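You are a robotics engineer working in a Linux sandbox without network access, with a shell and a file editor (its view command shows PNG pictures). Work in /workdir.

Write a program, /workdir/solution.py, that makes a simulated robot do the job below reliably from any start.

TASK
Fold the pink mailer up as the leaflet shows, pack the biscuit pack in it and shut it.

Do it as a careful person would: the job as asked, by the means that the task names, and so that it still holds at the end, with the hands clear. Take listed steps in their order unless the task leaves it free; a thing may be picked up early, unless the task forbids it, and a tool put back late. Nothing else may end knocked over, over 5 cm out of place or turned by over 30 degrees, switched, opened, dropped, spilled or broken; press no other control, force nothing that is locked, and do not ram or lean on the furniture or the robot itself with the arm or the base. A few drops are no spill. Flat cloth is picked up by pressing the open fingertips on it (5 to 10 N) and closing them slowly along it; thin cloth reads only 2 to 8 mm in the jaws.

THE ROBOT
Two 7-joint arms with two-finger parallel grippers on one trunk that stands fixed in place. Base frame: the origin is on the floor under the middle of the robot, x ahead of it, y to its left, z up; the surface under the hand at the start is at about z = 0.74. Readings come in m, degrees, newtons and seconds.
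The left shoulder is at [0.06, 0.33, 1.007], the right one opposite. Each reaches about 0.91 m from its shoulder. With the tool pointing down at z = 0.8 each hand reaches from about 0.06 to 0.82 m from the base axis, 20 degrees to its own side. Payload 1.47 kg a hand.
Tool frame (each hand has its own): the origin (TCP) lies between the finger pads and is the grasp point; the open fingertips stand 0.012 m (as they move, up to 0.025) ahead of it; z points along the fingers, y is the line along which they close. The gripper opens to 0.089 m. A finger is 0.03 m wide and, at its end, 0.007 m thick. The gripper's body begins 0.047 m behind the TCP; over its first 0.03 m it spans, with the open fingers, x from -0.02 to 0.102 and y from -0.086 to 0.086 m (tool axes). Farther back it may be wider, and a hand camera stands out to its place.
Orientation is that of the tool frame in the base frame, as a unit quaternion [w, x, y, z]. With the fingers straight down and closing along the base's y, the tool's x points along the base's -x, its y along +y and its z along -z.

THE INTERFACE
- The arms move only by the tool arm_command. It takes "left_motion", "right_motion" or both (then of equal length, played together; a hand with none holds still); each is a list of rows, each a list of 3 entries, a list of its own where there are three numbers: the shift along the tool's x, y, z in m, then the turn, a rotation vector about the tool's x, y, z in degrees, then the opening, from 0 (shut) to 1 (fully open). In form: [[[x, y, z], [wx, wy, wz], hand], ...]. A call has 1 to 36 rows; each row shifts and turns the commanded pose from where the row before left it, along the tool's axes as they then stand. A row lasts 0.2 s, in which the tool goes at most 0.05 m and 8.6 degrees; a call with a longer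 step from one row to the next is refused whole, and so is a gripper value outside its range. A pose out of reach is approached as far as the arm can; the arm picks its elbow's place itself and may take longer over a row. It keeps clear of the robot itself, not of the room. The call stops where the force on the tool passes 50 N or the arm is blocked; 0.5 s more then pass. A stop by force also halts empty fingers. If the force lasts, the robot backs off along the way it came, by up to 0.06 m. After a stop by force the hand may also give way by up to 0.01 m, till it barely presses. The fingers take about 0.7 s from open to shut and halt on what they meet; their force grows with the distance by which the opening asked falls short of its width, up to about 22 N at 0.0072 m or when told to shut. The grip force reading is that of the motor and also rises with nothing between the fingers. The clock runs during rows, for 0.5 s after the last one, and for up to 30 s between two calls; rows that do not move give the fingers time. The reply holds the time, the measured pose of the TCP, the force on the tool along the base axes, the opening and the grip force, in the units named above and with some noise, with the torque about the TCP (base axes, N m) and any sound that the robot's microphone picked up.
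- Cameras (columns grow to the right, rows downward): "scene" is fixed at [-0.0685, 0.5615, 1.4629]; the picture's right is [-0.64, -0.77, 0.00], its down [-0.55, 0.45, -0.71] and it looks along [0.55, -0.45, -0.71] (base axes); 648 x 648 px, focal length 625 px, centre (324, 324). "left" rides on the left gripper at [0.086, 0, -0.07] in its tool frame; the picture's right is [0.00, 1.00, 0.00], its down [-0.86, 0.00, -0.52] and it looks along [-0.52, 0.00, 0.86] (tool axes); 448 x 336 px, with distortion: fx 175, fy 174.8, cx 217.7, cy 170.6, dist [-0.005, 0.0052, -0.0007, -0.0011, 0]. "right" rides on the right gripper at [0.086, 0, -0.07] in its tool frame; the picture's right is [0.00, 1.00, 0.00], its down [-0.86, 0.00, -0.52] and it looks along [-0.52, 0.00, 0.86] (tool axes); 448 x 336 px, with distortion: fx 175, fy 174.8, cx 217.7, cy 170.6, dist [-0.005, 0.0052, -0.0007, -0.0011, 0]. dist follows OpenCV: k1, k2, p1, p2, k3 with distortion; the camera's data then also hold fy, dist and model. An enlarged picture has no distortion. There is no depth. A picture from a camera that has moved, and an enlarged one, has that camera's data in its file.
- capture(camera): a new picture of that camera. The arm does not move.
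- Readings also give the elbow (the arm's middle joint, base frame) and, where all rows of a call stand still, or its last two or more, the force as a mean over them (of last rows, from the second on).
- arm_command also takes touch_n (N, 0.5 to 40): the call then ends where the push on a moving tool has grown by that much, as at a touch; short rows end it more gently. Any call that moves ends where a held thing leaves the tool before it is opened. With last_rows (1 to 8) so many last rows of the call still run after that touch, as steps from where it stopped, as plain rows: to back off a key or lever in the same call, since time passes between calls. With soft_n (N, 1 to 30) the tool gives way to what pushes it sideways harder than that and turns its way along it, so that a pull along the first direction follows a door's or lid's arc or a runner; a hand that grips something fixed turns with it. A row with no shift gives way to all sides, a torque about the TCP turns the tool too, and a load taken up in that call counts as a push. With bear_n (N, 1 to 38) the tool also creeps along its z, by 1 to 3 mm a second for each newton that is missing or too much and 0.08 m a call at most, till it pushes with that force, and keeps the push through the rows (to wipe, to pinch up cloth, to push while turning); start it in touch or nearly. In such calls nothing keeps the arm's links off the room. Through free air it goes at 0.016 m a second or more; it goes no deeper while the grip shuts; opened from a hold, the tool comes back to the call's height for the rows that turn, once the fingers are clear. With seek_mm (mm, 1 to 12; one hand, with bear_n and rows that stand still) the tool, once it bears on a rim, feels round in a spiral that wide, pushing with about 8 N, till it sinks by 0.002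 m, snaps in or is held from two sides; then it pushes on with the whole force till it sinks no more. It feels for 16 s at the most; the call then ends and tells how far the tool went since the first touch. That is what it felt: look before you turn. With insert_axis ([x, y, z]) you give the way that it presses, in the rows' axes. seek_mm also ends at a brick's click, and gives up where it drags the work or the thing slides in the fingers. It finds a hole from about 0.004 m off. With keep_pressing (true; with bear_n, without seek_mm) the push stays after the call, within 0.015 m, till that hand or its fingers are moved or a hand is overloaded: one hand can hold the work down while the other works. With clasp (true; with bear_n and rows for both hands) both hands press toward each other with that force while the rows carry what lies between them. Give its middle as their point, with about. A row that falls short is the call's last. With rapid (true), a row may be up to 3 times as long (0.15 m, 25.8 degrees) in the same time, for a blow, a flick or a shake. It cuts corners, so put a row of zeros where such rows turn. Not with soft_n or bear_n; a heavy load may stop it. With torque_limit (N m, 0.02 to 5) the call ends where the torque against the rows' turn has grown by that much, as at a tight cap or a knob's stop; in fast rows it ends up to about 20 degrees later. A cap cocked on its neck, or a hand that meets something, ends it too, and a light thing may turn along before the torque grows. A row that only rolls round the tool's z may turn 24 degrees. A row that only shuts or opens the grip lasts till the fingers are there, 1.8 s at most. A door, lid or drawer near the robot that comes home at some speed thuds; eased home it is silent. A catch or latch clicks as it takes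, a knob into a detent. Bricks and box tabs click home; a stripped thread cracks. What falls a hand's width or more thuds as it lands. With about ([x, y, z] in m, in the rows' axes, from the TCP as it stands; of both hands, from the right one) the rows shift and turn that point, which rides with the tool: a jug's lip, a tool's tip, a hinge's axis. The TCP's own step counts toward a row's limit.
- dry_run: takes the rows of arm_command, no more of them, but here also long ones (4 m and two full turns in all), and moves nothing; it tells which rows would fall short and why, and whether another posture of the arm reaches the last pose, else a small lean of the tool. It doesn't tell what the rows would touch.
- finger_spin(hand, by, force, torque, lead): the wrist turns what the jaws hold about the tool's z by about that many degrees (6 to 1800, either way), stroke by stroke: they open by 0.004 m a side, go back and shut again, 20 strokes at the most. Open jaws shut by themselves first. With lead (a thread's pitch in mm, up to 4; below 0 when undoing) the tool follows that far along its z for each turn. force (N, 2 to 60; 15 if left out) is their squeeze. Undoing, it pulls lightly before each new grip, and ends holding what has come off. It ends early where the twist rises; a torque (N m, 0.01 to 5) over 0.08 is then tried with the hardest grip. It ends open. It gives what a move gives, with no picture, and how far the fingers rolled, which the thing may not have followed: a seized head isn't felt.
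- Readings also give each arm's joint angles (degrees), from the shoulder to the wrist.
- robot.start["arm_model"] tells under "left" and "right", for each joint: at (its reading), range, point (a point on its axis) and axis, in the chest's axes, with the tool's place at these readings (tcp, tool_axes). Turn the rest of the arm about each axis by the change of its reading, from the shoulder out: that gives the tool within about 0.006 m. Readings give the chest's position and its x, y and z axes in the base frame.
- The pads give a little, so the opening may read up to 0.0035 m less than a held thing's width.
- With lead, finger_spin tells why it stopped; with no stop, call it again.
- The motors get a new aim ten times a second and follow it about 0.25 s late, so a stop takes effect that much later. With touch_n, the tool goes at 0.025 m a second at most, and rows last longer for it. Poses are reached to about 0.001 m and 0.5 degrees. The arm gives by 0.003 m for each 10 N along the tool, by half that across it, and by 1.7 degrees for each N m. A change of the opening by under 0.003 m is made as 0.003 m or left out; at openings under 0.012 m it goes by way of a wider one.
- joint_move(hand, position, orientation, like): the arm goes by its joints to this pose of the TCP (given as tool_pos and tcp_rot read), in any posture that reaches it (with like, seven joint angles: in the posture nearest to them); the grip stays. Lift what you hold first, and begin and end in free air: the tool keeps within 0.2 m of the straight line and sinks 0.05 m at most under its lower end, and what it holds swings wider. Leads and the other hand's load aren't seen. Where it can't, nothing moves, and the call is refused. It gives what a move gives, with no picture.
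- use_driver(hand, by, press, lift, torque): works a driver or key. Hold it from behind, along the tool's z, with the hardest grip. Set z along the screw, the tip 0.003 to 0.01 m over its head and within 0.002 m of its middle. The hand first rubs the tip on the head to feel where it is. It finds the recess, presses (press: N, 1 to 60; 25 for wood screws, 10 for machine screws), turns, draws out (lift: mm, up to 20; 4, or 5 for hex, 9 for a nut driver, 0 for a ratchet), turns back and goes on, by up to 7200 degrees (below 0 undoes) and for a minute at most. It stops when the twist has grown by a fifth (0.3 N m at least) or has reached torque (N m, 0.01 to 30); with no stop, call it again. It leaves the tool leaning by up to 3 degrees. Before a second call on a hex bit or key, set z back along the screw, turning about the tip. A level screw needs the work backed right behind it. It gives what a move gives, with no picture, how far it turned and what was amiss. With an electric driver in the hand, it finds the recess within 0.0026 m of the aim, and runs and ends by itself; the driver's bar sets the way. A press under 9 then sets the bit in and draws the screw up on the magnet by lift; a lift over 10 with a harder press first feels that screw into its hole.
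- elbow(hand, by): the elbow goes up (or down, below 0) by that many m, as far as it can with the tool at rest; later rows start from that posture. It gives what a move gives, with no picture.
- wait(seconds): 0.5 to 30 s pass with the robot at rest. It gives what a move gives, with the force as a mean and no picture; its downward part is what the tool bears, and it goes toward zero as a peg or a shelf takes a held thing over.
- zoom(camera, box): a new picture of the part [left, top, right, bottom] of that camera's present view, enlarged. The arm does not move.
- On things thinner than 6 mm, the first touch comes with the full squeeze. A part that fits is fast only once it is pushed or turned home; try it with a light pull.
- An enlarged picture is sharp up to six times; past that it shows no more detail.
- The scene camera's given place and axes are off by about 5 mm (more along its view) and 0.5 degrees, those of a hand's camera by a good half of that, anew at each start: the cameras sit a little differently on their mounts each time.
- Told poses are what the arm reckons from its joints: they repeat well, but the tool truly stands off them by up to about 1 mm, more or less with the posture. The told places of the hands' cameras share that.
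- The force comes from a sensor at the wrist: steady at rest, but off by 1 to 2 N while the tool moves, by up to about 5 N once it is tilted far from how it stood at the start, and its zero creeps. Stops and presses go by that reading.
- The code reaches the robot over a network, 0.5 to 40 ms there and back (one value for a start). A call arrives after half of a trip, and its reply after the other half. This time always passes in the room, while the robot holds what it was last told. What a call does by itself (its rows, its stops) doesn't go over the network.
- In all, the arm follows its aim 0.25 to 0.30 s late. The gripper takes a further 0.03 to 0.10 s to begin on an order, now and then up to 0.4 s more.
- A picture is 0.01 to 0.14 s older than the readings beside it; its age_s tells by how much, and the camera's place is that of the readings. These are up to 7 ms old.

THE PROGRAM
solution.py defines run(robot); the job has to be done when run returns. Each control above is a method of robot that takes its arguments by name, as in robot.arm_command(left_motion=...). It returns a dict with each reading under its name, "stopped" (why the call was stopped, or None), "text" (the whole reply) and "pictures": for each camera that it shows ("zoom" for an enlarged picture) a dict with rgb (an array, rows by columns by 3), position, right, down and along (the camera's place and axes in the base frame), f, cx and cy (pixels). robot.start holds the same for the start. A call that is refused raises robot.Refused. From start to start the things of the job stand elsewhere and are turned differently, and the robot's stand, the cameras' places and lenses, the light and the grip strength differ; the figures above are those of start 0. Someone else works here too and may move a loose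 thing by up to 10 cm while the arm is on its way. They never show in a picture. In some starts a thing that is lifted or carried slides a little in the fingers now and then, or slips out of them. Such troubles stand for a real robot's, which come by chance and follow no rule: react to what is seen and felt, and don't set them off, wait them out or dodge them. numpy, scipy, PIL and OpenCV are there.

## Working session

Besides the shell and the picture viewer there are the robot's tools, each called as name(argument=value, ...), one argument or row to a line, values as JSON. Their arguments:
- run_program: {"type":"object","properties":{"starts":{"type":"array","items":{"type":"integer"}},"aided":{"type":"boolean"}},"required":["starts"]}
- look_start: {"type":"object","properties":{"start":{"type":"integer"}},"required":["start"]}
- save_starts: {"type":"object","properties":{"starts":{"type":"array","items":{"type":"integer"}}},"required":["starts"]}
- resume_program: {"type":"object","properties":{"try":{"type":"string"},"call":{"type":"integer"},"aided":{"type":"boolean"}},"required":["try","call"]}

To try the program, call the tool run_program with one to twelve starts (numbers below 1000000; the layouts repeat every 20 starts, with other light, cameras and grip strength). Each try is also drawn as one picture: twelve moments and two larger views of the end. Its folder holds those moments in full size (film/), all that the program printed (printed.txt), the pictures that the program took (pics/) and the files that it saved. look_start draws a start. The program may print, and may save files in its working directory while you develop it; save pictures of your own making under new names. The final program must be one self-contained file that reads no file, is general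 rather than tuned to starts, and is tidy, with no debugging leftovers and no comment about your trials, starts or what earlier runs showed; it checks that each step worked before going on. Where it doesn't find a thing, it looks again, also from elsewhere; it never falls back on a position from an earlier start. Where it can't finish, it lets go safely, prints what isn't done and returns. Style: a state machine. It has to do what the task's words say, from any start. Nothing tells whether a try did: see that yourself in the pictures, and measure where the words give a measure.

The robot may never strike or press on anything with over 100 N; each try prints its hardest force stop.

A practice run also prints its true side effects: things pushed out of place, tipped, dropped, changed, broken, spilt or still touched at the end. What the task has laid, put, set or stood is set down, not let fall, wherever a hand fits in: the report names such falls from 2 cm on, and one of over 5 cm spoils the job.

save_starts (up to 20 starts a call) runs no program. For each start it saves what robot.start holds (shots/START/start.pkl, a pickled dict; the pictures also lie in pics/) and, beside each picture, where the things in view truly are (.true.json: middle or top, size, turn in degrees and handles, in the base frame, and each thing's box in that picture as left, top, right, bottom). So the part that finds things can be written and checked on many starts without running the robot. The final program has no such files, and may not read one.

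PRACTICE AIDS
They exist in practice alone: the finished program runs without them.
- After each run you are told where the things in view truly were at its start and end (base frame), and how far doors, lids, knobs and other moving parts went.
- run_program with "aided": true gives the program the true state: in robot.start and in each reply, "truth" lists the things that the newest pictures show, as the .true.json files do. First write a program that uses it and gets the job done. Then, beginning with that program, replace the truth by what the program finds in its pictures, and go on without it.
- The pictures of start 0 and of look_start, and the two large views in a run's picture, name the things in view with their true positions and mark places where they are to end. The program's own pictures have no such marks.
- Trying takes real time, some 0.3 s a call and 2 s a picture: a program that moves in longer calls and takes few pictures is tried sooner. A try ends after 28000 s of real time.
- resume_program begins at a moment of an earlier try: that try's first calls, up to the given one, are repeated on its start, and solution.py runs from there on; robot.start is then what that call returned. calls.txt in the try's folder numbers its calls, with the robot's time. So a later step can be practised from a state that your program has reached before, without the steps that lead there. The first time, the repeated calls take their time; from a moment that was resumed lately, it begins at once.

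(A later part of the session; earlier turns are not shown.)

```bash
cd /workdir; cat src/p1.py src/p2.py
```

```text
"""Fold the pink mailer as its leaflet shows, put the biscuit pack in and shut the lid.

Lengths are millimetres, angles degrees, forces newtons. The mailer's own frame has its origin on
the table under the middle of the base, with u toward the lid, v to the left and z up. Level
directions are given as bearings in that frame: 0 toward the lid, 90 to the left.
"""
import re
from collections import Counter, namedtuple

import cv2
import numpy as np
from scipy.optimize import least_squares
from scipy.spatial.distance import cdist
from scipy.spatial.transform import Rotation

X, Y, Z = np.eye(3)
SIDE = {'left': 1, 'right': -1}
OTHER = {'left': 'right', 'right': 'left'}
CAMERAS = ('left', 'right', 'scene')
TABLE = 740.0
CARD = 3.0
SPAN = 88.8


class Setback(Exception):
    """A step did not go as planned."""


# ---------------------------------------------------------------- geometry

def cos_sin(angle):
    return np.cos(np.radians(angle)), np.sin(np.radians(angle))


def bearing(angle):
    return np.array([*cos_sin(angle), 0.0])


def turn(axis, angle):
    return cv2.Rodrigues(np.asarray(axis, float) * np.radians(angle))[0]


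def turn_between(start, end):
    """Rotation vector, in the axes of start, that leads from one orientation to another."""
    return np.degrees(Rotation.from_matrix(start.T @ end).as_rotvec())


def tool_axes(camera, lean=0, toward=0):
    """Fingers down, the hand's camera on one bearing and the wrist leaning toward another."""
    return turn(bearing(toward + 90), lean) @ turn(Z, camera) @ np.diag([1.0, -1.0, -1.0])


def finger_reach(opening):
    """How far the fingertips stand ahead of the TCP; they swing on 55 mm links."""
    return np.sqrt(55 ** 2 - (SPAN / 2 * opening - 9.5) ** 2) - 30.45


Step = namedtuple('Step', 'point axes opening rows', defaults=(None, None, None, 1))
STILL = Step(rows=2)


# ---------------------------------------------------------------- the mailer

Panel = namedtuple('Panel', 'parent hinge axis outline')


def cut_blank():
    """The panels of the flat blank, each after the one that it is hinged to."""
    def mirror(points, u, v):
        return [(u * a, v * b) for a, b in points]

    def both(half, u, v):
        return half + mirror(half[::-1], u, v)

    notch = [(-105.2 + 11 * s, 11 * c) for c, s in map(cos_sin, (0, 30, 60, 80))]
    corner = [(231 + 22 * s, 55 + 22 * c) for c, s in map(cos_sin, (0, 22, 45, 68, 90))]
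    ear = [(55.5, 90), (55.5, 133), (59.5, 137.4), (87, 137.4), (101.3, 112.6), (102.7, 90)]
    wing = [(108, 82), (109.2, 89), (112.5, 96.3), (118, 103), (127.2, 111.2), (138.3, 118.8),
            (150.5, 125.3), (184.1, 125.3), (199.6, 82)]
    outer = both([(53.7, 93.2), (53.7, 146.4)], -1, 1)
    top = both([(49.7, 146.4), (49.7, 153.1)], -1, 1)
    inner = both([(49.6, 153.1), (46.7, 202.8), (37, 202.8), (37, 205.1), (17, 205.1), (17, 202.8)], -1, 1)
    panels = {
        'base': Panel(None, None, None, both([(-52.5, 93.2), (52.5, 93.2)], 1, -1)),
        'front': Panel('base', (-52.5, 0), Y, both([(-52.5, 90), (-105.2, 90)] + notch, 1, -1)),
        'back': Panel('base', (52.5, 0), -Y, both([(52.5, 90), (105.6, 90)], 1, -1)),
        'lid': Panel('back', (105.6, 0), -Y, both([(105.6, 82), (207.2, 82)], 1, -1)),
        'tuck': Panel('lid', (207.2, 0), -Y, both([(207.2, 77)] + corner, 1, -1))}
    for side, s in SIDE.items():
        for name, parent, v, outline in (
                ('front ear', 'front', 90, mirror(ear, -1, 1)), ('back ear', 'back', 90, ear),
                ('wing', 'lid', 82, wing), ('outer', 'base', 93.2, outer),
                ('top', f'{side} outer', 146.4, top), ('inner', f'{side} top', 153.1, inner)):
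            panels[f'{side} {name}'] = Panel(parent, (0, s * v), s * X, mirror(outline, 1, s))
    return panels


PANELS = cut_blank()
NAMES = list(PANELS)
CREASES = NAMES[1:]
SLOTS = [[(16.4 * u, 83.6 * v), (38.1 * u, 83.6 * v), (38.1 * u, 88.7 * v), (16.4 * u, 88.7 * v)]
         for u in (1, -1) for v in (1, -1)]


def fold(angles):
    """Rotation and shift of every panel for these crease angles; the others lie flat."""
    places = {'base': (np.eye(3), np.zeros(3))}
    for name, panel in PANELS.items():
        if panel.parent:
            axes, shift = places[panel.parent]
            bend = turn(panel.axis, angles.get(name, 0))
            hinge = np.array([*panel.hinge, CARD / 2])
            places[name] = axes @ bend, shift + axes @ (hinge - bend @ hinge)
    return places


def folded(panel, point, angles):
    """Where a point of the flat blank gets to, and the normal of its panel's outer face."""
    axes, shift = fold(angles)[panel]
    return axes @ point + shift, -axes[:, 2]


def side_angles(side, outer, top, inner):
    return {f'{side} outer': outer, f'{side} top': top, f'{side} inner': inner}


class Mailer:
    """Where the mailer lies and how far each crease is folded."""

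    def __init__(self, x, y, heading):
        self.angles = {name: 0.0 for name in PANELS if name != 'base'}
        self.put(x, y, heading)

    def put(self, x, y, heading):
        self.origin, self.heading, self.axes = np.array([x, y, TABLE]), heading, turn(Z, heading)

    def to_base(self, points):
        return self.origin + np.asarray(points, float) @ self.axes.T

    def from_base(self, points):
        return (points - self.origin) @ self.axes

    def corners(self):
        return self.to_base([axes @ (u, v, 0) + shift for name, (axes, shift) in fold(self.angles).items()
                             for u, v in PANELS[name].outline])

    def aim(self, camera, lean=0, toward=0):
        return self.axes @ tool_axes(camera, lean, toward)

    def tip(self, point, axes, opening=0, finger=None, out=0, rows=1):
        """The step that brings the middle between the fingertips to a point.

        With finger, it is the tip of the finger on that bearing, out millimetres behind its pad.
        """
        side = 0 if finger is None else np.sign(axes[:, 1] @ self.axes @ bearing(finger))
        offset = [0, side * (SPAN / 2 * opening + out), finger_reach(opening)]
        return Step(self.to_base(point) - axes @ offset, axes, opening, rows)

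    def touch(self, panel, u, v, axes, angles):
        """The step in which the shut fingers meet a panel's outer face, folded to these angles."""
        point, normal = folded(panel, (u, v, 0), angles)
        x, y, z = -axes.T @ self.axes @ normal
        bulk = max(14.5 * abs(x) + 6.5 * abs(y), 8 * abs(x) + 13.5 * abs(y) - 10 * z)
        return self.tip(point + normal * bulk, axes)




# ---------------------------------------------------------------- pictures

def rim_points(panel, outline, sense=1):
    """Points every 6 mm along an outline, with the directions that lead away from the pink."""
    corners = np.array(outline, np.float32)
    sense *= np.sign(cv2.contourArea(corners, True))
    for start, line in zip(corners, np.roll(corners, -1, 0) - corners):
        length = np.linalg.norm(line)
        count = round(length / 6)
        for part in range(count):
            yield (NAMES.index(panel), *(start + line * (part + 0.5) / count), 0,
                   sense * line[1] / length, -sense * line[0] / length, 0)


def chart_blank():
    """Which panel each spot of the flat blank belongs to, in half millimetres."""
    chart = np.full((760, 860), -1, np.int8)
    for index, outline in [*enumerate(panel.outline for panel in PANELS.values()), *((-1, slot) for slot in SLOTS)]:
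        cv2.fillPoly(chart, [np.round((np.array(outline)[:, ::-1] + [215, 120]) * 2).astype(int)], index)
    return chart


def panel_at(u, v):
    return CHART[np.clip(2 * u + 240.5, 0, 759).astype(int), np.clip(2 * v + 430.5, 0, 859).astype(int)]


CHART = chart_blank()
CARD_RIMS = [*(row for name, panel in PANELS.items() for row in rim_points(name, panel.outline)),
             *(row for slot in SLOTS for row in rim_points('base', slot, -1))]
PRINT_RIMS = [row for radius, sense in ((25.9, -1), (11.9, 1)) for row in rim_points(
    'lid', [(156.6, 46.3) + radius * bearing(a)[:2] for a in np.linspace(0, 360, round(radius), False)], sense)]
RIM_PANEL, RIM, RIM_OUTWARD = np.split(np.array(CARD_RIMS + PRINT_RIMS), [1, 4], 1)
RIM_PANEL = RIM_PANEL.ravel().astype(int)
RIM_PRINTED = np.arange(len(RIM)) >= len(CARD_RIMS)
RIM_CUT = panel_at(*(RIM + RIM_OUTWARD).T[:2]) < 0
Edges = namedtuple('Edges', 'index flat pixels outward length depth')


class Picture:
    """An undistorted picture, its camera, and the edges in it at which pink ends."""

    def __init__(self, camera, data):
        self.camera, self.rgb = camera, data['rgb'].astype(np.float32)
        self.place = np.array(data['position']) * 1000
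        self.axes = np.transpose([data['right'], data['down'], data['along']])
        self.f, self.centre = data['f'], np.array([data['cx'], data['cy']]) - 0.5
        self.size = np.array(self.rgb.shape[1::-1])
        pink = cv2.GaussianBlur(self.rgb @ np.float32([0.5, -1, 0.5]), (0, 0), 1)
        light = cv2.GaussianBlur(self.rgb.mean(2), (0, 0), 4) + 25
        self.pink = pink / light
        self.fall = -np.dstack(np.gradient(pink)[::-1]) / light[..., None]
        colour = cv2.GaussianBlur(self.rgb[..., 0] - self.rgb[..., 1:].min(2), (0, 0), 2) / light
        self.coloured = np.clip((colour - 0.12) / 0.12, 0.2, 1)
        if camera in SIDE:
            own_hand = np.arange(self.size[1]) > self.centre[1] + 0.72 * self.f
            self.coloured[own_hand] = 0
        self.maps = {}

    def pose(self, seat):
        """The camera's true place and axes, given its seat: a shift and a turn off the told ones."""
        return self.place + self.axes @ seat[:3], self.axes @ turn(seat[3:], 1)

    def project(self, seen):
        return seen[..., :2] / np.maximum(seen[..., 2:], 1) * self.f + self.centre

    def rays(self, pixels):
        return np.c_[(pixels - self.centre) / self.f, np.ones(len(pixels))]

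    def in_the_open(self, pixels):
        """Near 1 on card or wood, low where the black and white robot may be in the way."""
        return self.coloured[tuple(np.clip(pixels + 0.5, 0, self.size - 1).astype(int).T[::-1])]

    def match(self, pixels, outward, slack):
        """How clearly pink ends within slack pixels of these places, in about these directions."""
        if slack not in self.maps:
            fall = -np.dstack(np.gradient(np.clip(self.pink, 0.03, 0.19))[::-1])
            steep = np.linalg.norm(fall, axis=2)
            clear = np.clip((steep - 0.008) / 0.014, 0, 1)
            disc = cv2.getStructuringElement(cv2.MORPH_ELLIPSE, (2 * slack + 1,) * 2)
            self.maps[slack] = np.pad([
                cv2.dilate(cv2.blur(clear * (fall @ np.float32(cos_sin(15 * k)) > 0.95 * steep), (3, 3)), disc)
                for k in range(24)], ((0, 0), (1, 1), (1, 1)))
        x, y = np.moveaxis(np.clip(pixels + 1.5, 0, self.size + 1).astype(int), -1, 0)
        way = np.round(np.arctan2(outward[..., 1], outward[..., 0]) * 12 / np.pi).astype(int) % 24
        return self.maps[slack][way, y, x]

    def nearest_edge(self, pixels, outward, slack):
        """How far along these directions pink really ends, and how clearly it does."""
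        steps = np.arange(-slack - 1, slack + 1.1, 0.5)
        spots = (pixels[:, None] + steps[:, None] * outward[:, None]).astype(np.float32)
        fall = cv2.remap(self.fall, spots, None, cv2.INTER_LINEAR)
        along = (fall * outward[:, None]).sum(2)
        left, middle, right = along[:, :-2], along[:, 1:-1], along[:, 2:]
        peak = (middle >= left) & (middle > right) & (middle > 0.85 * np.linalg.norm(fall, axis=2)[:, 1:-1])
        clear = np.clip((middle - 0.01) / 0.015, 0, 1) * peak
        best = np.arange(len(pixels)), np.argmax(clear * np.exp(-(steps[1:-1] / slack) ** 2), 1)
        finer = 0.25 * (left - right)[best] / np.minimum((left + right - 2 * middle)[best], -1e-9)
        return steps[1:-1][best[1]] + np.clip(finer, -0.25, 0.25), clear[best]


# ---------------------------------------------------------------- fitting the mailer to pictures

SWEEPS = {'front': (-4, 125, 3), 'back': (-3, 120, 1.5), 'lid': (-50, 97, 1.5), 'tuck': (-12, 125, 3),
          'ear': (-36, 130, 4), 'wing': (-16, 130, 4), 'outer': (-2, 97, 2), 'top': (0, 100, 3), 'inner': (0, 110, 4)}


def branch(crease):
    """The panels that move with a crease."""
    return [crease] + [name for child in CREASES if PANELS[child].parent == crease for name in branch(child)]


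def leeway(place, creases, seat):
    """How far the mailer's place, its creases and the cameras' seats may stray in a fit."""
    return {'x': place, 'y': place, 'heading': place / 3, 'rock': 0.2, 'roll': 0.5,
            **{crease: 8 if crease in creases else 1 for crease in CREASES},
            **{(camera, k): seat if k < 3 else seat / 8 for camera in CAMERAS for k in range(6)}}


class Fit:
    """The mailer's place and crease angles, and the cameras' seats, that explain some pictures.

    A half folded blank can also rock on its back crease, so that it lies on its lid end,
    and a box that is held by one wall can roll a little onto either side.
    """

    def __init__(self, pictures, mailer, seats):
        self.pictures = pictures
        x, y, _ = mailer.origin
        self.state = dict(x=x, y=y, heading=mailer.heading, rock=0, roll=0, **mailer.angles)
        self.state.update({(camera, k): seats[camera][k] for camera in CAMERAS for k in range(6)})

    @staticmethod
    def seat(state, camera):
        return np.array([state[camera, k] for k in range(6)])

    def frames(self, state):
        """Per picture, the rotations and shifts that take the flat panels into the camera's frame."""
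        bends, shifts = map(np.array, zip(*fold(state).values()))
        tilt, level = turn([state['roll'], state['rock'], 0], 1), turn(Z, state['heading'])
        origin = [state['x'], state['y'], TABLE + 93 * abs(tilt[2, 1])] + level @ (52.5 * (X - tilt[:, 0]))
        frames = []
        for picture in self.pictures:
            place, axes = picture.pose(self.seat(state, picture.camera))
            whole = axes.T @ level @ tilt
            frames.append((whole @ bends, shifts @ whole.T + (origin - place) @ axes))
        return frames

    @staticmethod
    def seen(frame, index, flat):
        axes, shifts = frame
        return np.einsum('nij,nj->ni', axes[RIM_PANEL[index]], flat) + shifts[RIM_PANEL[index]]

    def edges(self, picture, frame, margin=3):
        """The rim points in sight at which pink should end: at the room, a cut edge or the print."""
        axes, shifts = frame
        eye = -np.einsum('pji,pj->pi', axes, shifts) - CARD / 2 * Z
        facing = np.sign(eye[RIM_PANEL, 2])[:, None] * Z
        index, flat = np.arange(len(RIM)), RIM + CARD / 2 * (Z + facing)
        seen = self.seen(frame, index, flat)
        pixels = picture.project(seen)
        keep = ((seen[:, 2] > 50) & np.all((pixels > margin) & (pixels < picture.size - 1 - margin), 1)
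                & ~(RIM_PRINTED & (facing[:, 2] > 0)))
        index, flat, pixels, depth, facing = index[keep], flat[keep], pixels[keep], seen[keep, 2], facing[keep]
        along, out, through = (picture.project(self.seen(frame, index, flat + way)) - pixels for way in (
            np.cross(Z, RIM_OUTWARD[index]), RIM_OUTWARD[index], -CARD * facing))
        length = 6 * np.linalg.norm(along, axis=1)
        outward = along[:, ::-1] * [6, -6] / (length[:, None] + 1e-9)
        outward *= np.sign((outward * out).sum(1))[:, None]
        cut = RIM_CUT[index] & ((through * outward).sum(1) > 1.8)
        near = Edges(index, flat, pixels, outward, np.minimum(length, 9), depth)
        far = near._replace(flat=flat - CARD * facing, pixels=pixels + through, outward=-outward)
        edges = Edges(*(np.r_[a, b[cut]] for a, b in zip(near, far)))

        def first_hit(pixels):
            rays = picture.rays(pixels) @ axes
            reach, panels = -eye[:, 2:] / (rays[..., 2] + 1e-12), np.arange(len(PANELS))[:, None]
            hit = panel_at(eye[:, :1] + reach * rays[..., 0], eye[:, 1:2] + reach * rays[..., 1]) == panels
            return np.where(hit & (reach > 0) & (RIM_PANEL[edges.index] != panels), reach, np.inf).min(0)

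        inside, outside = first_hit(edges.pixels - 2 * edges.outward), first_hit(edges.pixels + 2 * edges.outward)
        count = len(index)
        keep = (np.minimum(inside, outside) > edges.depth - 1) & np.r_[
            cut | RIM_PRINTED[index] | np.isinf(outside[:count]), np.isfinite(inside[count:])]
        edges = Edges(*(part[keep] for part in edges))
        crowd = np.maximum(0, 1 - cdist(edges.pixels, edges.pixels) / 9) * (edges.outward @ edges.outward.T > 0.8)
        return edges._replace(length=edges.length / np.maximum(1, crowd @ edges.length / 9))

    def score(self, state):
        """The length of rim that the pictures confirm, less some for rim that they refute."""
        total = 0
        for picture, frame in zip(self.pictures, self.frames(state)):
            edges = self.edges(picture, frame)
            match = picture.match(edges.pixels, edges.outward, 2)
            total += edges.length @ (match - np.maximum(0, 0.6 - match) * picture.in_the_open(edges.pixels))
        return total

    def choose(self, changes):
        """Take on the best of some changes to the state, if any is for the better."""
        self.state = max(({**self.state, **change} for change in [{}, *changes]), key=self.score)

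    def slide(self, reach, swing, step, slack):
        """Shift and turn the whole mailer to where most of its rims meet edges; tells how far that was."""
        s = self.state
        grid = np.arange(-reach, reach + 1, step)
        shifts = np.array([(s['x'] + x, s['y'] + y, 0) for x in grid for y in grid])
        twists = np.linspace(-swing, swing, 2 * round(2.5 * swing / step) + 1)
        scores = np.zeros((len(twists), len(shifts)))
        for picture, frame in zip(self.pictures, self.frames(s)):
            edges = self.edges(picture, frame, -2 * reach)
            place, axes = picture.pose(self.seat(s, picture.camera))
            points = self.seen(frame, edges.index, edges.flat) @ axes.T + place - [s['x'], s['y'], 0]
            beyond = edges.outward @ axes[:, :2].T
            for row, twist in zip(scores, twists):
                pixels = picture.project((shifts - place)[:, None] @ axes + points @ turn(Z, twist).T @ axes)
                row += picture.match(pixels, beyond @ turn(Z, twist).T @ axes, slack) @ edges.length
        n, k = np.unravel_index(scores.argmax(), scores.shape)
        self.state = {**s, 'x': shifts[k, 0], 'y': shifts[k, 1], 'heading': s['heading'] + twists[n]}
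        return np.linalg.norm([*shifts[k, :2] - [s['x'], s['y']], 2 * twists[n]])

    def sweep(self, creases, seat):
        """Try each crease through its whole range, beginning from the expected and from other shapes."""
        start, results = self.state, []
        chained = [c for c in creases if PANELS[c].parent in creases or len(set(branch(c)) & set(creases)) > 1]
        for guess in [{}] + [dict.fromkeys(chained, angle) for angle in (0, 45) if chained]:
            self.state = {**start, **guess}
            for _ in range(2):
                for crease in sorted(creases, key=CREASES.index):
                    angles = np.arange(*SWEEPS[crease.split()[-1]])
                    self.choose({crease: angle} for angle in angles)
                    if crease == 'back':
                        self.choose({'back': a, 'rock': rock} for a in angles[(angles > 0) & (angles < 40)]
                                    for rock in (0, a))
                self.refine(leeway(4, creases, seat), (4, 3, 2))
            results.append(self.state)
        self.state = max(results, key=lambda state: self.score(state) + 15 * (state is results[0]))

    def refine(self, spread, slacks=(5, 3, 2, 2)):
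        """Draw the rims onto the nearest edges; spread tells how far each unknown may plausibly stray."""
        names, sigma = list(spread), np.array(list(spread.values()))
        start = np.array([self.state[name] for name in names])
        change = np.zeros(len(names))

        def state_at(change):
            return {**self.state, **dict(zip(names, start + sigma * change))}

        for slack in slacks:
            frames = self.frames(state_at(change))
            found = [self.edges(*pair) for pair in zip(self.pictures, frames)]
            found = [(n, edges) for n, edges in enumerate(found) if len(edges.index)]
            if not found:
                return

            def offsets(frames):
                return np.concatenate([((self.pictures[n].project(self.seen(frames[n], e.index, e.flat)) - e.pixels)
                                        * e.outward).sum(1) for n, e in found])

            slopes = np.transpose([offsets(self.frames(state_at(change + 1e-3 * unit))) * 1e3
                                   for unit in np.eye(len(names))])
            gaps, clear = np.hstack([self.pictures[n].nearest_edge(e.pixels, e.outward, slack) for n, e in found])
            noise = np.concatenate([np.hypot(0.6, 0.5 * self.pictures[n].f / e.depth) for n, e in found])
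            trust = clear * np.concatenate([e.length for _, e in found]) / 24 / noise ** 2
            step = np.zeros(len(names))
            for _ in range(5):
                weights = trust / (1 + ((gaps - slopes @ step) / (0.4 * slack * noise)) ** 2)
                step = np.linalg.solve(slopes.T * weights @ slopes + np.eye(len(names)),
                                       slopes.T @ (weights * gaps) - change)
            change += step
        self.state = state_at(change)

    def evidence(self):
        """Per picture and panel, the length of rim that is confirmed and the length that is refuted."""
        lengths = np.zeros((2, len(self.pictures), len(PANELS)))
        for n, (picture, frame) in enumerate(zip(self.pictures, self.frames(self.state))):
            edges = self.edges(picture, frame)
            if len(edges.index):
                gaps, clear = picture.nearest_edge(edges.pixels, edges.outward, 2)
                found = (abs(gaps) < np.hypot(1, picture.f / edges.depth)) & (clear > 0.3)
                for row, share in zip(lengths, (found, ~found * picture.in_the_open(edges.pixels))):
                    np.add.at(row[n], RIM_PANEL[edges.index], edges.length * share)
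        return lengths

    def support(self):
        """How well the pictures bear the fit out; one in which the mailer is hidden does not count."""
        confirmed, refuted = self.evidence().sum(2)
        return np.maximum(0, confirmed - 1.6 * refuted).sum()

    def confirmed(self, creases):
        """The angles of these creases; not a number for one whose panels are not seen to be there."""
        lengths, angles = self.evidence().sum(1), {}
        for crease in creases:
            confirmed, refuted = lengths[:, [NAMES.index(name) for name in branch(crease)]].sum(1)
            angles[crease] = self.state[crease] if confirmed > 15 + 0.7 * refuted else np.nan
        return angles

    def tell(self, mailer):
        mailer.put(self.state['x'], self.state['y'], self.state['heading'])
        mailer.angles.update({crease: self.state[crease] for crease in CREASES})


# ---------------------------------------------------------------- the pack

def draw_pack():
    """Points on the pack and their pinkness: a pink, a brown and a green ring, and a green label."""
    along, across = (grid.ravel() for grid in np.mgrid[-60:61:3, -21:22:3])
    ring = [np.hypot(along - middle, across) for middle in (-39, 0, 39)]
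    label = (along > 8) & (along < 31)
    pink = np.select([label, *((radius > 5) & (radius < 17) for radius in ring)], [-1.1, 1, 0.2, -0.9])
    return np.c_[along, across, np.where(label, 21, 13)], pink


PACK_POINTS, PACK_PATTERN = draw_pack()
Pack = namedtuple('Pack', 'centre along likeness')


def pack_likeness(pink):
    """Correlation of sampled pinkness with the pack's, over its whole length and over each end."""
    total = 0
    for part in (abs(PACK_POINTS[:, 0]) < 65, PACK_POINTS[:, 0] < 0, PACK_POINTS[:, 0] >= 0):
        pattern = PACK_PATTERN[part] - PACK_PATTERN[part].mean()
        total += pink[:, part] @ pattern / part.sum() / pattern.std() / np.hypot(pink[:, part].std(1), 0.02)
    return total / 3


def match_pack(picture, seat, floor):
    """The best match for the pack, lying level on a height, round the green patches of a picture."""
    place, axes = picture.pose(seat)
    _, _, stats, middles = cv2.connectedComponentsWithStats((picture.pink < -0.13).astype(np.uint8))
    best = Pack(None, None, 0)

    def match(centre, reach, step, bearings):
        grid = np.arange(-reach, reach + 0.1, step)
        found = []
        for along in bearings:
            centres = centre(along) + np.array([(x, y, 0) for x in grid for y in grid])
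            pixels = picture.project((centres[:, None] + PACK_POINTS @ turn(Z, along).T - place) @ axes)
            pink = np.clip(cv2.remap(picture.pink, pixels.astype(np.float32), None, cv2.INTER_LINEAR), -0.3, 0.3)
            likeness = pack_likeness(pink)
            found.append(Pack(centres[likeness.argmax()], along, likeness.max()))
        return max(found, key=lambda pack: pack.likeness)

    for patch in 1 + np.argsort(-stats[1:, cv2.CC_STAT_AREA])[:4]:
        ray = axes @ picture.rays(middles[patch][None])[0]
        green = place + ray * (floor + 17 - place[2]) / min(ray[2], -0.1) - 17 * Z
        rough = match(lambda along: green - 29 * bearing(along), 12, 4, range(0, 360, 10))
        fine = match(lambda along: rough.centre, 4, 1, rough.along + np.arange(-10, 11))
        best = max(best, fine, key=lambda pack: pack.likeness)
    return best


# ---------------------------------------------------------------- the eyes

class Eyes:
    """Takes pictures, and keeps the knowledge of the mailer and of the cameras' seats up to date."""

    def __init__(self, robot, arms):
        self.robot, self.arms = robot, arms
        self.seats = {camera: np.zeros(6) for camera in CAMERAS}
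        self.lenses = {}
        for camera, data in robot.start['pictures'].items():
            place, axes = np.array(data['position']) * 1000, np.transpose([data['right'], data['down'], data['along']])
            if camera in SIDE:
                place, axes = (place - arms.point(camera)) @ arms.axes(camera), arms.axes(camera).T @ axes
            self.lenses[camera] = place, axes, data['f'], (data['cx'], data['cy']), data['rgb'].shape[1::-1]

    def view(self, camera, points=None):
        """An enlarged picture of the part of the view that holds these points, or of all of it."""
        place, axes, f, centre, size = self.lenses[camera]
        box = whole = np.r_[0, 0, size]
        if points is not None:
            if camera in SIDE:
                points = (points - self.arms.point(camera)) @ self.arms.axes(camera)
            seen = (points - place) @ axes
            pixels = seen[:, :2] / np.maximum(seen[:, 2:], 1) * f + centre
            box = np.clip(np.r_[pixels.min(0) - 25, pixels.max(0) + 25], 0, [*size, *size])
        box = box if min(box[2:] - box[:2]) > 60 else whole
        return Picture(camera, self.robot.zoom(camera=camera, box=box.astype(int).tolist())['pictures']['zoom'])

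    def search(self, mailer, creases):
        """Look for the mailer with all cameras, near its last place and then far round it."""
        pictures = [self.view(camera) for camera in CAMERAS]
        for reach in (24, 240):
            fit = Fit(pictures, mailer, self.seats)
            fit.slide(reach, 60, 12, 6)
            fit.refine(leeway(15, (), 1), (8, 6, 4))
            fit.sweep(creases, 3)
            if fit.support() > 300:
                fit.tell(mailer)
                return True
        return False

    def calibrate(self, mailer, pictures):
        """Learn from pictures of the flat blank, taken from all round, how the cameras really sit."""
        fit = Fit(pictures, mailer, dict.fromkeys(CAMERAS, np.zeros(6)))
        fit.refine({**leeway(10, (), 4), **dict.fromkeys([*CREASES, 'roll'], 0.2)}, (8, 6, 4, 3, 2, 2))
        confirmed, refuted = fit.evidence().sum(2)
        if np.any((confirmed < 3 * refuted + 100) & [picture.camera in SIDE for picture in pictures]):
            raise Setback('the views of the blank do not agree')
        self.seats = {camera: fit.seat(fit.state, camera) for camera in CAMERAS}
        fit.tell(mailer)

    def measure(self, mailer, cameras, creases):
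        """Find the mailer's exact place and the angles of some creases."""
        pictures = [self.view(camera, mailer.corners()) for camera in cameras]
        fits = [Fit(pictures, mailer, self.seats) for _ in range(2)]
        if fits[1].slide(12, 6, 3, 2) < 4:
            del fits[1]
        for fit in fits:
            fit.refine(leeway(4, (), 0.4), (6, 4, 3))
            fit.sweep(creases, 0.4)
        fit = max(fits, key=lambda fit: fit.score(fit.state))
        if fit.support() < 150:
            raise Setback('the mailer is not as it was expected')
        fit.tell(mailer)
        return fit.confirmed(creases)

    def find_pack(self, camera, floor=TABLE, near=None):
        """The pack as one camera sees it, or None."""
        around = None if near is None else near + 90 * np.array([X, -X, Y, -Y])
        pack = match_pack(self.view(camera, around), self.seats[camera], floor)
        return pack if pack.likeness > 0.62 else None
```

```bash
cd /workdir; cat src/p3.py; sed -n 1,330p src/p4.py
```

```text
# ---------------------------------------------------------------- the arms

class Arms:
    """Moves the hands through steps that are given in the base frame."""

    def __init__(self, robot):
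        self.robot = robot
        self.reading = robot.start
        self.model = robot.start['arm_model']
        self.chest = np.array(robot.start['chest position']) * 1000
        self.chest_axes = np.array(robot.start['chest axes']).T
        self.goal = {}
        self.clicks = 0
        self.loaded = False
        for hand in SIDE:
            self.settle(hand, min(1.0, self.width(hand) / SPAN))

    def point(self, hand):
        return np.array(self.reading[f'{hand}_tool_pos']) * 1000

    def axes(self, hand):
        w, *xyz = self.reading[f'{hand}_tcp_rot']
        return Rotation.from_quat([*xyz, w]).as_matrix()

    def force(self, hand):
        return np.array(self.reading[f'{hand}_contact_force'])

    def width(self, hand):
        return self.reading[f'{hand}_width'] * 1000

    def shoulder(self, hand):
        return self.chest + self.chest_axes @ self.model[hand]['point'][0] * 1000

    def give(self, hand):
        """How far the hand yields to each newton that pushes it up: the arm swings outward too."""
        outward = (self.point(hand) - self.shoulder(hand)) * [1, 1, 0]
        return 0.27 * outward / np.linalg.norm(outward) + 0.5 * Z

    def settle(self, hand, opening):
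        """Take the measured pose as the commanded one, as the robot does after a stop."""
        self.goal[hand] = Step(self.point(hand), self.axes(hand), opening)

    def shifted(self, hand, shift, rows=1):
        return Step(self.goal[hand].point + shift, rows=rows)

    def wait(self, seconds):
        self.reading = self.robot.wait(seconds=seconds)

    def track(self, hand, steps, speed, spin):
        """One pose for each row of 0.2 s along the steps."""
        poses, last = [], self.goal[hand]
        for step in steps:
            step = Step(*(old if new is None else new for old, new in zip(last, step)))
            shift, twist = step.point - last.point, turn_between(last.axes, step.axes)
            seconds = max(np.linalg.norm(shift) / speed, np.linalg.norm(twist) / spin)
            count = max(step.rows, int(np.ceil(seconds / 0.2 - 1e-6)))
            poses += [Step(last.point + shift * part, last.axes @ turn(twist, part),
                           last.opening + (step.opening - last.opening) * part)
                      for part in np.arange(1, count + 1) / count]
            last = step
        return poses

    def move(self, hand, *steps, speed=200, spin=40):
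        self.move_both({hand: steps}, speed, spin)

    def move_both(self, paths, speed=200, spin=40):
        """Play the paths together; a stop by force or a pose out of reach is a setback.

        The robot also stops where card that touched both fingers comes free. That is no mishap,
        so both hands take up their poses again and go on.
        """
        tracks = {hand: self.track(hand, steps, speed, spin) for hand, steps in paths.items()}
        for _ in range(12):
            count = min(36, max(map(len, tracks.values())))
            if not count:
                return
            poses = {hand: tracks.get(hand, []) for hand in SIDE}
            poses = {hand: (row + [(row or [self.goal[hand]])[-1]] * count)[:count] for hand, row in poses.items()}
            stop = self.play({hand: poses[hand] for hand in tracks})
            if not stop:
                self.check_reached(tracks)
                tracks = {hand: track[count:] for hand, track in tracks.items()}
                continue
            row = re.search(r'row (\d+)', stop)
            done = min(count, int(row[1])) - 1 if row else count - 1
            for hand in SIDE:
                self.settle(hand, poses[hand][done].opening)
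            if self.loaded or 'left the tool' not in stop:
                raise Setback(stop)
            tracks = {hand: self.track(hand, [poses[hand][done]._replace(rows=3)], speed, spin)
                      + tracks.get(hand, [])[done + 1:] for hand in SIDE}
        raise Setback('the move was stopped again and again')

    def feel(self, hand, step, speed):
        """Go slowly toward a pose; tells whether something stopped the hand on the way."""
        stop = self.play({hand: self.track(hand, [step], speed, 40)}, touch_n=6)
        if stop:
            for each in SIDE:
                self.settle(each, self.goal[each].opening)
        return bool(stop)

    def play(self, tracks, **options):
        for hand, poses in tracks.items():
            rows = options[f'{hand}_motion'] = []
            for last, pose in zip([self.goal[hand], *poses], poses):
                rows.append([(last.axes.T @ (pose.point - last.point) / 1000).tolist(),
                             turn_between(last.axes, pose.axes).tolist(), float(np.clip(pose.opening, 0, 1))])
        self.reading = self.robot.arm_command(**options)
        self.goal.update({hand: poses[-1] for hand, poses in tracks.items()})
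        self.clicks += ' '.join(re.findall(r'^heard.*', self.reading['text'], re.M)).count('click')
        return self.reading['stopped']

    def check_reached(self, hands):
        worst = 0
        for hand in hands:
            miss = np.linalg.norm(self.point(hand) - self.goal[hand].point) - 1.2 * np.linalg.norm(self.force(hand))
            worst = max(worst, miss)
            if miss > 2:
                self.settle(hand, self.goal[hand].opening)
        if worst > 8:
            raise Setback('a hand fell short of its place')

    def forward(self, hand, joints):
        model, axes, shift = self.model[hand], np.eye(3), np.zeros(3)
        for point, axis, at, joint in zip(model['point'], model['axis'], model['at'], joints):
            bend = turn(axis, joint - at)
            axes, shift = axes @ bend, shift + axes @ (point - bend @ point)
        return (self.chest + self.chest_axes @ (axes @ model['tcp'] + shift) * 1000,
                self.chest_axes @ axes @ np.transpose(model['tool_axes']))

    def posture(self, hand, step, seed=None):
        """Joint angles for a pose with the elbow up, the forearm unrolled and the limits far off."""
        low, high = np.transpose(self.model[hand]['range'])
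        x, y, _ = step.point - self.shoulder(hand)
        swivel = self.model[hand]['axis'][0][2] * np.degrees(np.arctan2(y, x))

        def misfit(joints):
            point, axes = self.forward(hand, joints)
            return np.r_[point - step.point, 5 * turn_between(axes, step.axes), 0.02 * joints[2], 0.005 * joints[4],
                         0.03 * np.maximum(0, np.maximum(low + 20 - joints, joints - high + 20))]

        seeds = [[swivel, 20, 0, 120, 0, pitch, roll] for pitch in (50, -45) for roll in (-120, 0, 120)]
        fits = [least_squares(misfit, joints, bounds=(low, high), max_nfev=30)
                for joints in (seeds if seed is None else [seed])]
        return min(fits, key=lambda fit: fit.cost).x

    def swing(self, hand, step, work=None):
        """Go through free air by the joints, into the posture that suits the work to follow."""
        like = self.posture(hand, step, work and self.posture(hand, work))
        *xyz, w = Rotation.from_matrix(step.axes).as_quat().tolist()
        self.reading = self.robot.joint_move(hand=hand, position=(step.point / 1000).tolist(),
                                             orientation=[w, *xyz], like=like.tolist())
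        self.goal[hand] = Step(step.point, step.axes, self.goal[hand].opening)
        if self.reading['stopped']:
            for each in SIDE:
                self.settle(each, self.goal[each].opening)
            raise Setback(self.reading['stopped'])
        if step.opening != self.goal[hand].opening:
            self.move(hand, Step(opening=step.opening))


# ---------------------------------------------------------------- the job

SEARCH_MIDDLE = (380, 130, 0)
WORK_PLACE = (390, 205, -26)
POSTS = [{'left': ((400, 470, 1000), 140), 'right': ((400, -150, 1020), 130)},
         {'left': ((330, 330, 1070), 150), 'right': ((340, -110, 1050), 185)},
         {'left': ((480, 430, 1050), 90), 'right': ((470, -40, 1060), 100)}]
Pin = namedtuple('Pin', 'hand spot aim force')
PINS = {'back wall': Pin('left', (72, -58), (-35, 40, 55), (4, 0, 25)),
        'base': Pin('left', (16, -56), (-35, 40, 55), (5, 0, 27)),
        'left of base': Pin('left', (20, 64), (-25, 38, 65), (0, 0, 28)),
        'right side': Pin('right', (-8, -124), (90, 45, -90), (0, 0, 28))}
GRIP = -66
GIVE = np.array([0.9, 0.9, 0.45])
PACK_LENGTH, PACK_WIDTH = 130, 50
TRIES = 6


class Job:
    """The state machine. A state does one step, checks it and returns the state to go on with."""

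    def __init__(self, robot):
        self.robot = robot
        self.arms = Arms(robot)
        self.eyes = Eyes(robot, self.arms)
        self.mailer = Mailer(*SEARCH_MIDDLE)
        self.loose = set()
        self.holding = {}
        self.level = self.pickup = None
        self.tries = Counter()

    def run(self, state=('survey',), lost=True):
        while state:
            name = ' '.join(state).replace('_', ' ')
            self.tries[state] += 1
            if self.tries[state] > TRIES:
                print(f'Not done: the step "{name}" and all after it, up to shutting the packed mailer.')
                break
            try:
                if lost:
                    self.find_mailer()
                lost = False
                state = getattr(self, state[0])(*state[1:])
            except (Setback, self.robot.Refused) as trouble:
                print(f'Setback in "{name}": {trouble}')
                self.back_off()
                lost = True
        else:
            print('The mailer is folded, packed and shut.')
        self.back_off()

    # ---- places and holds

    def park(self, hand, post=POSTS[0]):
        point, camera = post[hand]
        self.arms.swing(hand, Step(np.array(point, float), tool_axes(camera), 0))

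    def back_off(self):
        """Let go, draw both hands back along their fingers and take them well clear."""
        arms = self.arms
        for hand in sorted(SIDE, key=lambda hand: hand in self.holding):
            try:
                if arms.loaded and hand == 'right':
                    self.return_pack()
                self.let_go(hand)
                point, axes, opening, _ = arms.goal[hand]
                if point[2] < TABLE + 230:
                    if arms.width(hand) > 1.5 and opening < 0.05:
                        arms.move(hand, Step(opening=min(1, (arms.width(hand) + 15) / SPAN), rows=3))
                    point = point - axes[:, 2] * 60
                    arms.move(hand, Step(point), Step(np.r_[point[:2], max(point[2], TABLE + 240)]), speed=120)
                self.park(hand)
            except (Setback, self.robot.Refused) as trouble:
                print(f'The {hand} hand could not get clear: {trouble}')

    def let_go(self, hand):
        if hand in self.holding:
            _, way_out = self.holding.pop(hand)
            self.arms.move(hand, *way_out, speed=80)

    def pin(self, name):
        """Pin the flat card to the table with the shut fingers, braced against the other hand's push."""
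        m, arms = self.mailer, self.arms
        hand, spot, aim, force = PINS[name]
        if self.holding.get(hand, [None])[0] == name:
            return
        axes, force = m.aim(*aim), m.axes @ force
        above = m.tip((*spot, 50), axes)
        away = above._replace(point=above.point - 90 * axes[:, 2])
        if hand in self.holding:
            arms.move(hand, *self.holding.pop(hand)[1][:2], speed=80)
        else:
            arms.swing(hand, away, above)
        clear = m.tip((*spot, CARD + 2 + 14 * abs(axes[2, 0]) + 5 * abs(axes[2, 1])), axes)
        arms.move(hand, above, clear, STILL)
        self.holding[hand] = name, [Step(clear.point + Z, rows=3), above, away]
        zero, give = arms.force(hand), arms.give(hand)
        arms.move(hand, arms.shifted(hand, -2 * Z), arms.shifted(hand, -2 * Z - 0.9 * give * force[2], rows=4), STILL)
        for _ in range(8):
            lack = force - (arms.force(hand) - zero)
            if abs(lack[2]) < 3 and np.hypot(*lack[:2]) < 1.5:
                return
            change = -0.75 * give * lack[2] - 0.4 * lack * [1, 1, 0]
            arms.move(hand, arms.shifted(hand, np.clip(change, -6, 6), rows=3), STILL)
        raise Setback('the card is not pinned down')

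    def pinch(self, hand, name, point, aim, opening, width):
        """Take a standing wall between the fingers, unless they have it already."""
        m, arms = self.mailer, self.arms

        def has_it():
            return abs(arms.width(hand) - width) < 0.6 * width

        def at(back, opening, rows=1):
            step = m.tip(point, m.aim(*aim), opening, rows=rows)
            return step._replace(point=step.point - back * step.axes[:, 2])

        if self.holding.get(hand, [None])[0] == name and has_it():
            return
        self.let_go(hand)
        above = at(105, opening)
        arms.swing(hand, above._replace(point=above.point + m.axes @ [-35, 70 * SIDE[hand], 50]), at(0, opening))
        if not self.holding:
            arms.move(hand, above)
            self.look(SIDE)
        arms.move(hand, at(105, opening), at(0, opening), at(0, 0, 4), STILL)
        self.holding[hand] = name, self.way_out(hand, opening)
        if not has_it():
            raise Setback(f'the {name} is not between the fingers')

    def way_out(self, hand, opening):
        point, axes, *_ = self.arms.goal[hand]
        return [Step(point, axes, opening, 3), Step(point - axes[:, 2] * 50), Step(point - axes[:, 2] * 110)]

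    def hold_front(self, hand):
        m = self.mailer
        if hand == 'left':
            self.let_go_of_front('right')
            self.pinch(hand, 'front wall', (-52.5, 50, 24), (90, 20, 90), 0.45, CARD)
            self.clear_away('right')
        else:
            self.pinch(hand, 'front wall', (-52.5, -72, 20), (90, 8, -90), 0.45, CARD)

    def let_go_of_front(self, hand):
        if self.holding.get(hand, [None])[0] == 'front wall':
            self.clear_away(hand)

    def clear_away(self, hand):
        if hand in self.holding:
            self.let_go(hand)
            self.arms.swing(hand, self.lookout(hand))

    # ---- looks

    def lookout(self, hand):
        m = self.mailer
        return m.tip((10, 160 * SIDE[hand], 215), m.aim(160 if hand == 'left' else 180))

    def look(self, hands, *creases):
        """Measure the mailer anew. A crease whose panels are not seen gives an angle that passes no test."""
        self.loose.update(creases)
        return self.eyes.measure(self.mailer, hands, creases)

    def go(self, hand, step):
        if np.linalg.norm(self.arms.goal[hand].point - step.point) > 10:
            self.arms.swing(hand, step)

    def inspect(self, hand, *creases):
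        """Look at the mailer from above the hand's own side of it."""
        self.go(hand, self.lookout(hand))
        return self.look([hand], *creases)

    def inspect_from_both_sides(self, *creases):
        for hand in SIDE:
            self.go(hand, self.lookout(hand))
        return self.look(SIDE, *creases)

    def inspect_front(self):
        """Look at the blank with both hands, the right one from above the front edge."""
        self.go('right', self.over_edge())
        return self.look(SIDE, 'front', 'back')

    def over_edge(self):
        return self.mailer.tip((-113, GRIP, 120), self.mailer.aim(90, 7, 180), 0.5, 180)

    def find_mailer(self):
        """Search for the mailer from where the hands are, then from other posts, and see how it is folded."""
        for post in [None, *POSTS[1:]]:
            for hand in post or ():
                self.park(hand, post)
            if self.eyes.search(self.mailer, self.loose):
                if self.loose:
                    self.inspect_from_both_sides(*self.loose)
                if self.loose or post:
                    self.back_off()
                return
        raise Setback('the mailer is not in sight')

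    def find_pack(self):
        """Search for the pack from beside the mailer, then from other posts."""
        self.go('right', self.lookout('right'))
        for post in [None, *POSTS]:
            if post:
                self.park('right', post)
            for camera in ('right', 'scene', 'left'):
                pack = self.eyes.find_pack(camera)
                if pack:
                    return pack
        raise Setback('the pack is not in sight')

    # ---- lifting an edge that lies flat

    def engage(self, edge, axes, force):
        """Set the front finger's pad against the blank's front edge; tells how far past it the hand aims."""
        m, arms = self.mailer, self.arms

        def at(depth, height, rows=1):
            return m.tip(edge + [depth, 0, height], axes, 0.5, 180, rows=rows)

        if self.level is None:
            arms.move('right', at(12, 40), at(12, CARD + 3), STILL)
            zero = arms.force('right')
            for height in np.arange(-0.5, -5, -1):
                arms.move('right', at(12, CARD + height), STILL)
                felt = (arms.force('right') - zero)[2]
                if felt > 1.2:
                    break
            self.level = height + 0.5 * felt - 0.2
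        depth, height = 0.8 * force, self.level
        arms.move('right', at(-5, 20 if arms.point('right')[2] > TABLE + 60 else 8), at(-5, height + 1.5), STILL)
        zero = arms.force('right')
        arms.move('right', at(-2, height + 0.3), at(0, height), at(depth, height, 6), STILL)
        for _ in range(4):
            felt = -(arms.force('right') - zero) @ m.axes[:, 0]
            if felt > 0.88 * force:
                return depth
            depth += min(3, 0.8 * (force - felt))
            arms.move('right', at(depth, height), STILL)
        raise Setback('the finger finds no hold on the front edge')

    def lift_edge(self, crease, push, pull, top, speed):
        """Swing the front edge up about a crease by friction alone, and ease it down again."""
        m, arms = self.mailer, self.arms
        hinge = PANELS[crease].hinge[0]
        length = hinge + 105.2
        self.inspect_front()
        axes, start = self.over_edge().axes, m.angles[crease] * (m.angles[crease] > 3)
        sink = min(3, length * cos_sin(start)[1])

        def edge(angle):
            c, s = cos_sin(angle)
            return np.array([hinge - length * c, GRIP, length * s - sink])

        def at(angle, share=1.0, pull=pull):
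            c, s = cos_sin(angle)
            load = pull * min(1, (angle - start) / 14) * np.array([s, 0, c]) + push * np.array([c, 0, -s])
            return m.tip(edge(angle) + self.level * Z + load * [share * depth / push, 0, GIVE[2]], axes, 0.5, 180)

        depth = self.engage(edge(start), axes, push + (hinge > 0))
        arms.move('right', *map(at, np.arange(start + 3, top + 1, 3)), STILL, speed=speed)
        arms.move('right', *(at(angle, 0.8, min(pull, 2)) for angle in range(top - 9, 19, -7)), speed=2 * speed)
        off = arms.goal['right'].point - 25 * m.axes[:, 0]
        arms.move('right', Step(off), self.over_edge())

    # ---- handling the pack

    def make_way(self):
        """Take the left hand far enough aside for the right one to reach into the box."""
        self.let_go('left')
        self.go('left', self.mailer.tip((-10, 270, 220), self.mailer.aim(150)))

    def pack_corners(self, pack):
        corners = np.array([(1, 1, 0), (1, -1, 0), (-1, 1, 0), (-1, -1, 0)]) * [PACK_LENGTH / 2, PACK_WIDTH / 2, 0]
        return self.mailer.from_base(pack.centre + corners @ turn(Z, pack.along).T)

    def lies_right(self, pack):
        """Whether the pack is in the box and leaves room for the wings and the tuck flap."""
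        u, v, _ = self.pack_corners(pack).T
        return u.min() > -43 and u.max() < 56 and abs(v).max() < 80

    def pick_pack(self, pack):
        """Take the pack across its width, looking at it again on the way down."""
        arms = self.arms
        camera = (pack.along + 10) % 180 - 10
        boxed = np.all(abs(self.pack_corners(pack).mean(0)[:2]) < [50, 50])
        floor, wide = (TABLE + CARD, 0.7) if boxed else (TABLE, 0.95)

        def over(height, opening=wide, rows=1):
            axes = tool_axes(camera + (pack.along - camera + 90) % 180 - 90)
            return Step(np.r_[pack.centre[:2], floor + height + finger_reach(0.56)], axes, opening, rows)

        arms.swing('right', over(110))
        for _ in range(2):
            pack = self.eyes.find_pack('right', floor, pack.centre)
            if not pack:
                raise Setback('the pack is no longer where it was')
            arms.move('right', over(60), STILL)
        if arms.feel('right', over(8), 25):
            raise Setback('a finger has met something beside the pack')
        arms.move('right', over(8, 0, 4), STILL)
        if abs(arms.width('right') - PACK_WIDTH) > 7:
            raise Setback('the pack is not between the fingers')
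        self.pickup, arms.loaded = arms.goal['right'], True
        arms.move('right', over(78 if boxed else 26, 0), STILL, speed=100)
        return boxed

    def place_pack(self, boxed):
        """Carry the pack low to the box, over its wall, and set it down on the base."""
        m, arms = self.mailer, self.arms

        def at(u, v, height, opening=0, rows=1):
            return m.tip((u, v, height), m.aim(90), 0.56)._replace(opening=opening, rows=rows)

        if not boxed:
            arms.move('right', at(-30, -240, 28), STILL, speed=150)
            self.inspect('left', 'lid', 'tuck')
            self.make_way()
            arms.move('right', at(-30, -185, 80), at(-30, -60, 80), speed=150)
        arms.move('right', at(-22, 0, 80), STILL, speed=150)
        pack = self.eyes.find_pack('right', TABLE + 72, arms.point('right'))
        if abs(arms.width('right') - PACK_WIDTH) > 7:
            raise Setback('the pack has slipped')
        v = -np.clip(m.from_base(pack.centre)[1], -30, 30) if pack else 0
        arms.move('right', at(-8, v, 70), STILL, speed=80)
        arms.feel('right', at(-4, v, 9.5), 15)
        if arms.point('right')[2] > at(-4, v, 35).point[2]:
            raise Setback('the pack does not go into the box')
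        arms.loaded = False
        arms.move('right', Step(opening=0.68, rows=4), STILL, at(-4, v, 55, 0.68), at(-30, v, 90, 0.68),
                  at(-40, -150, 150, 0.68))
```

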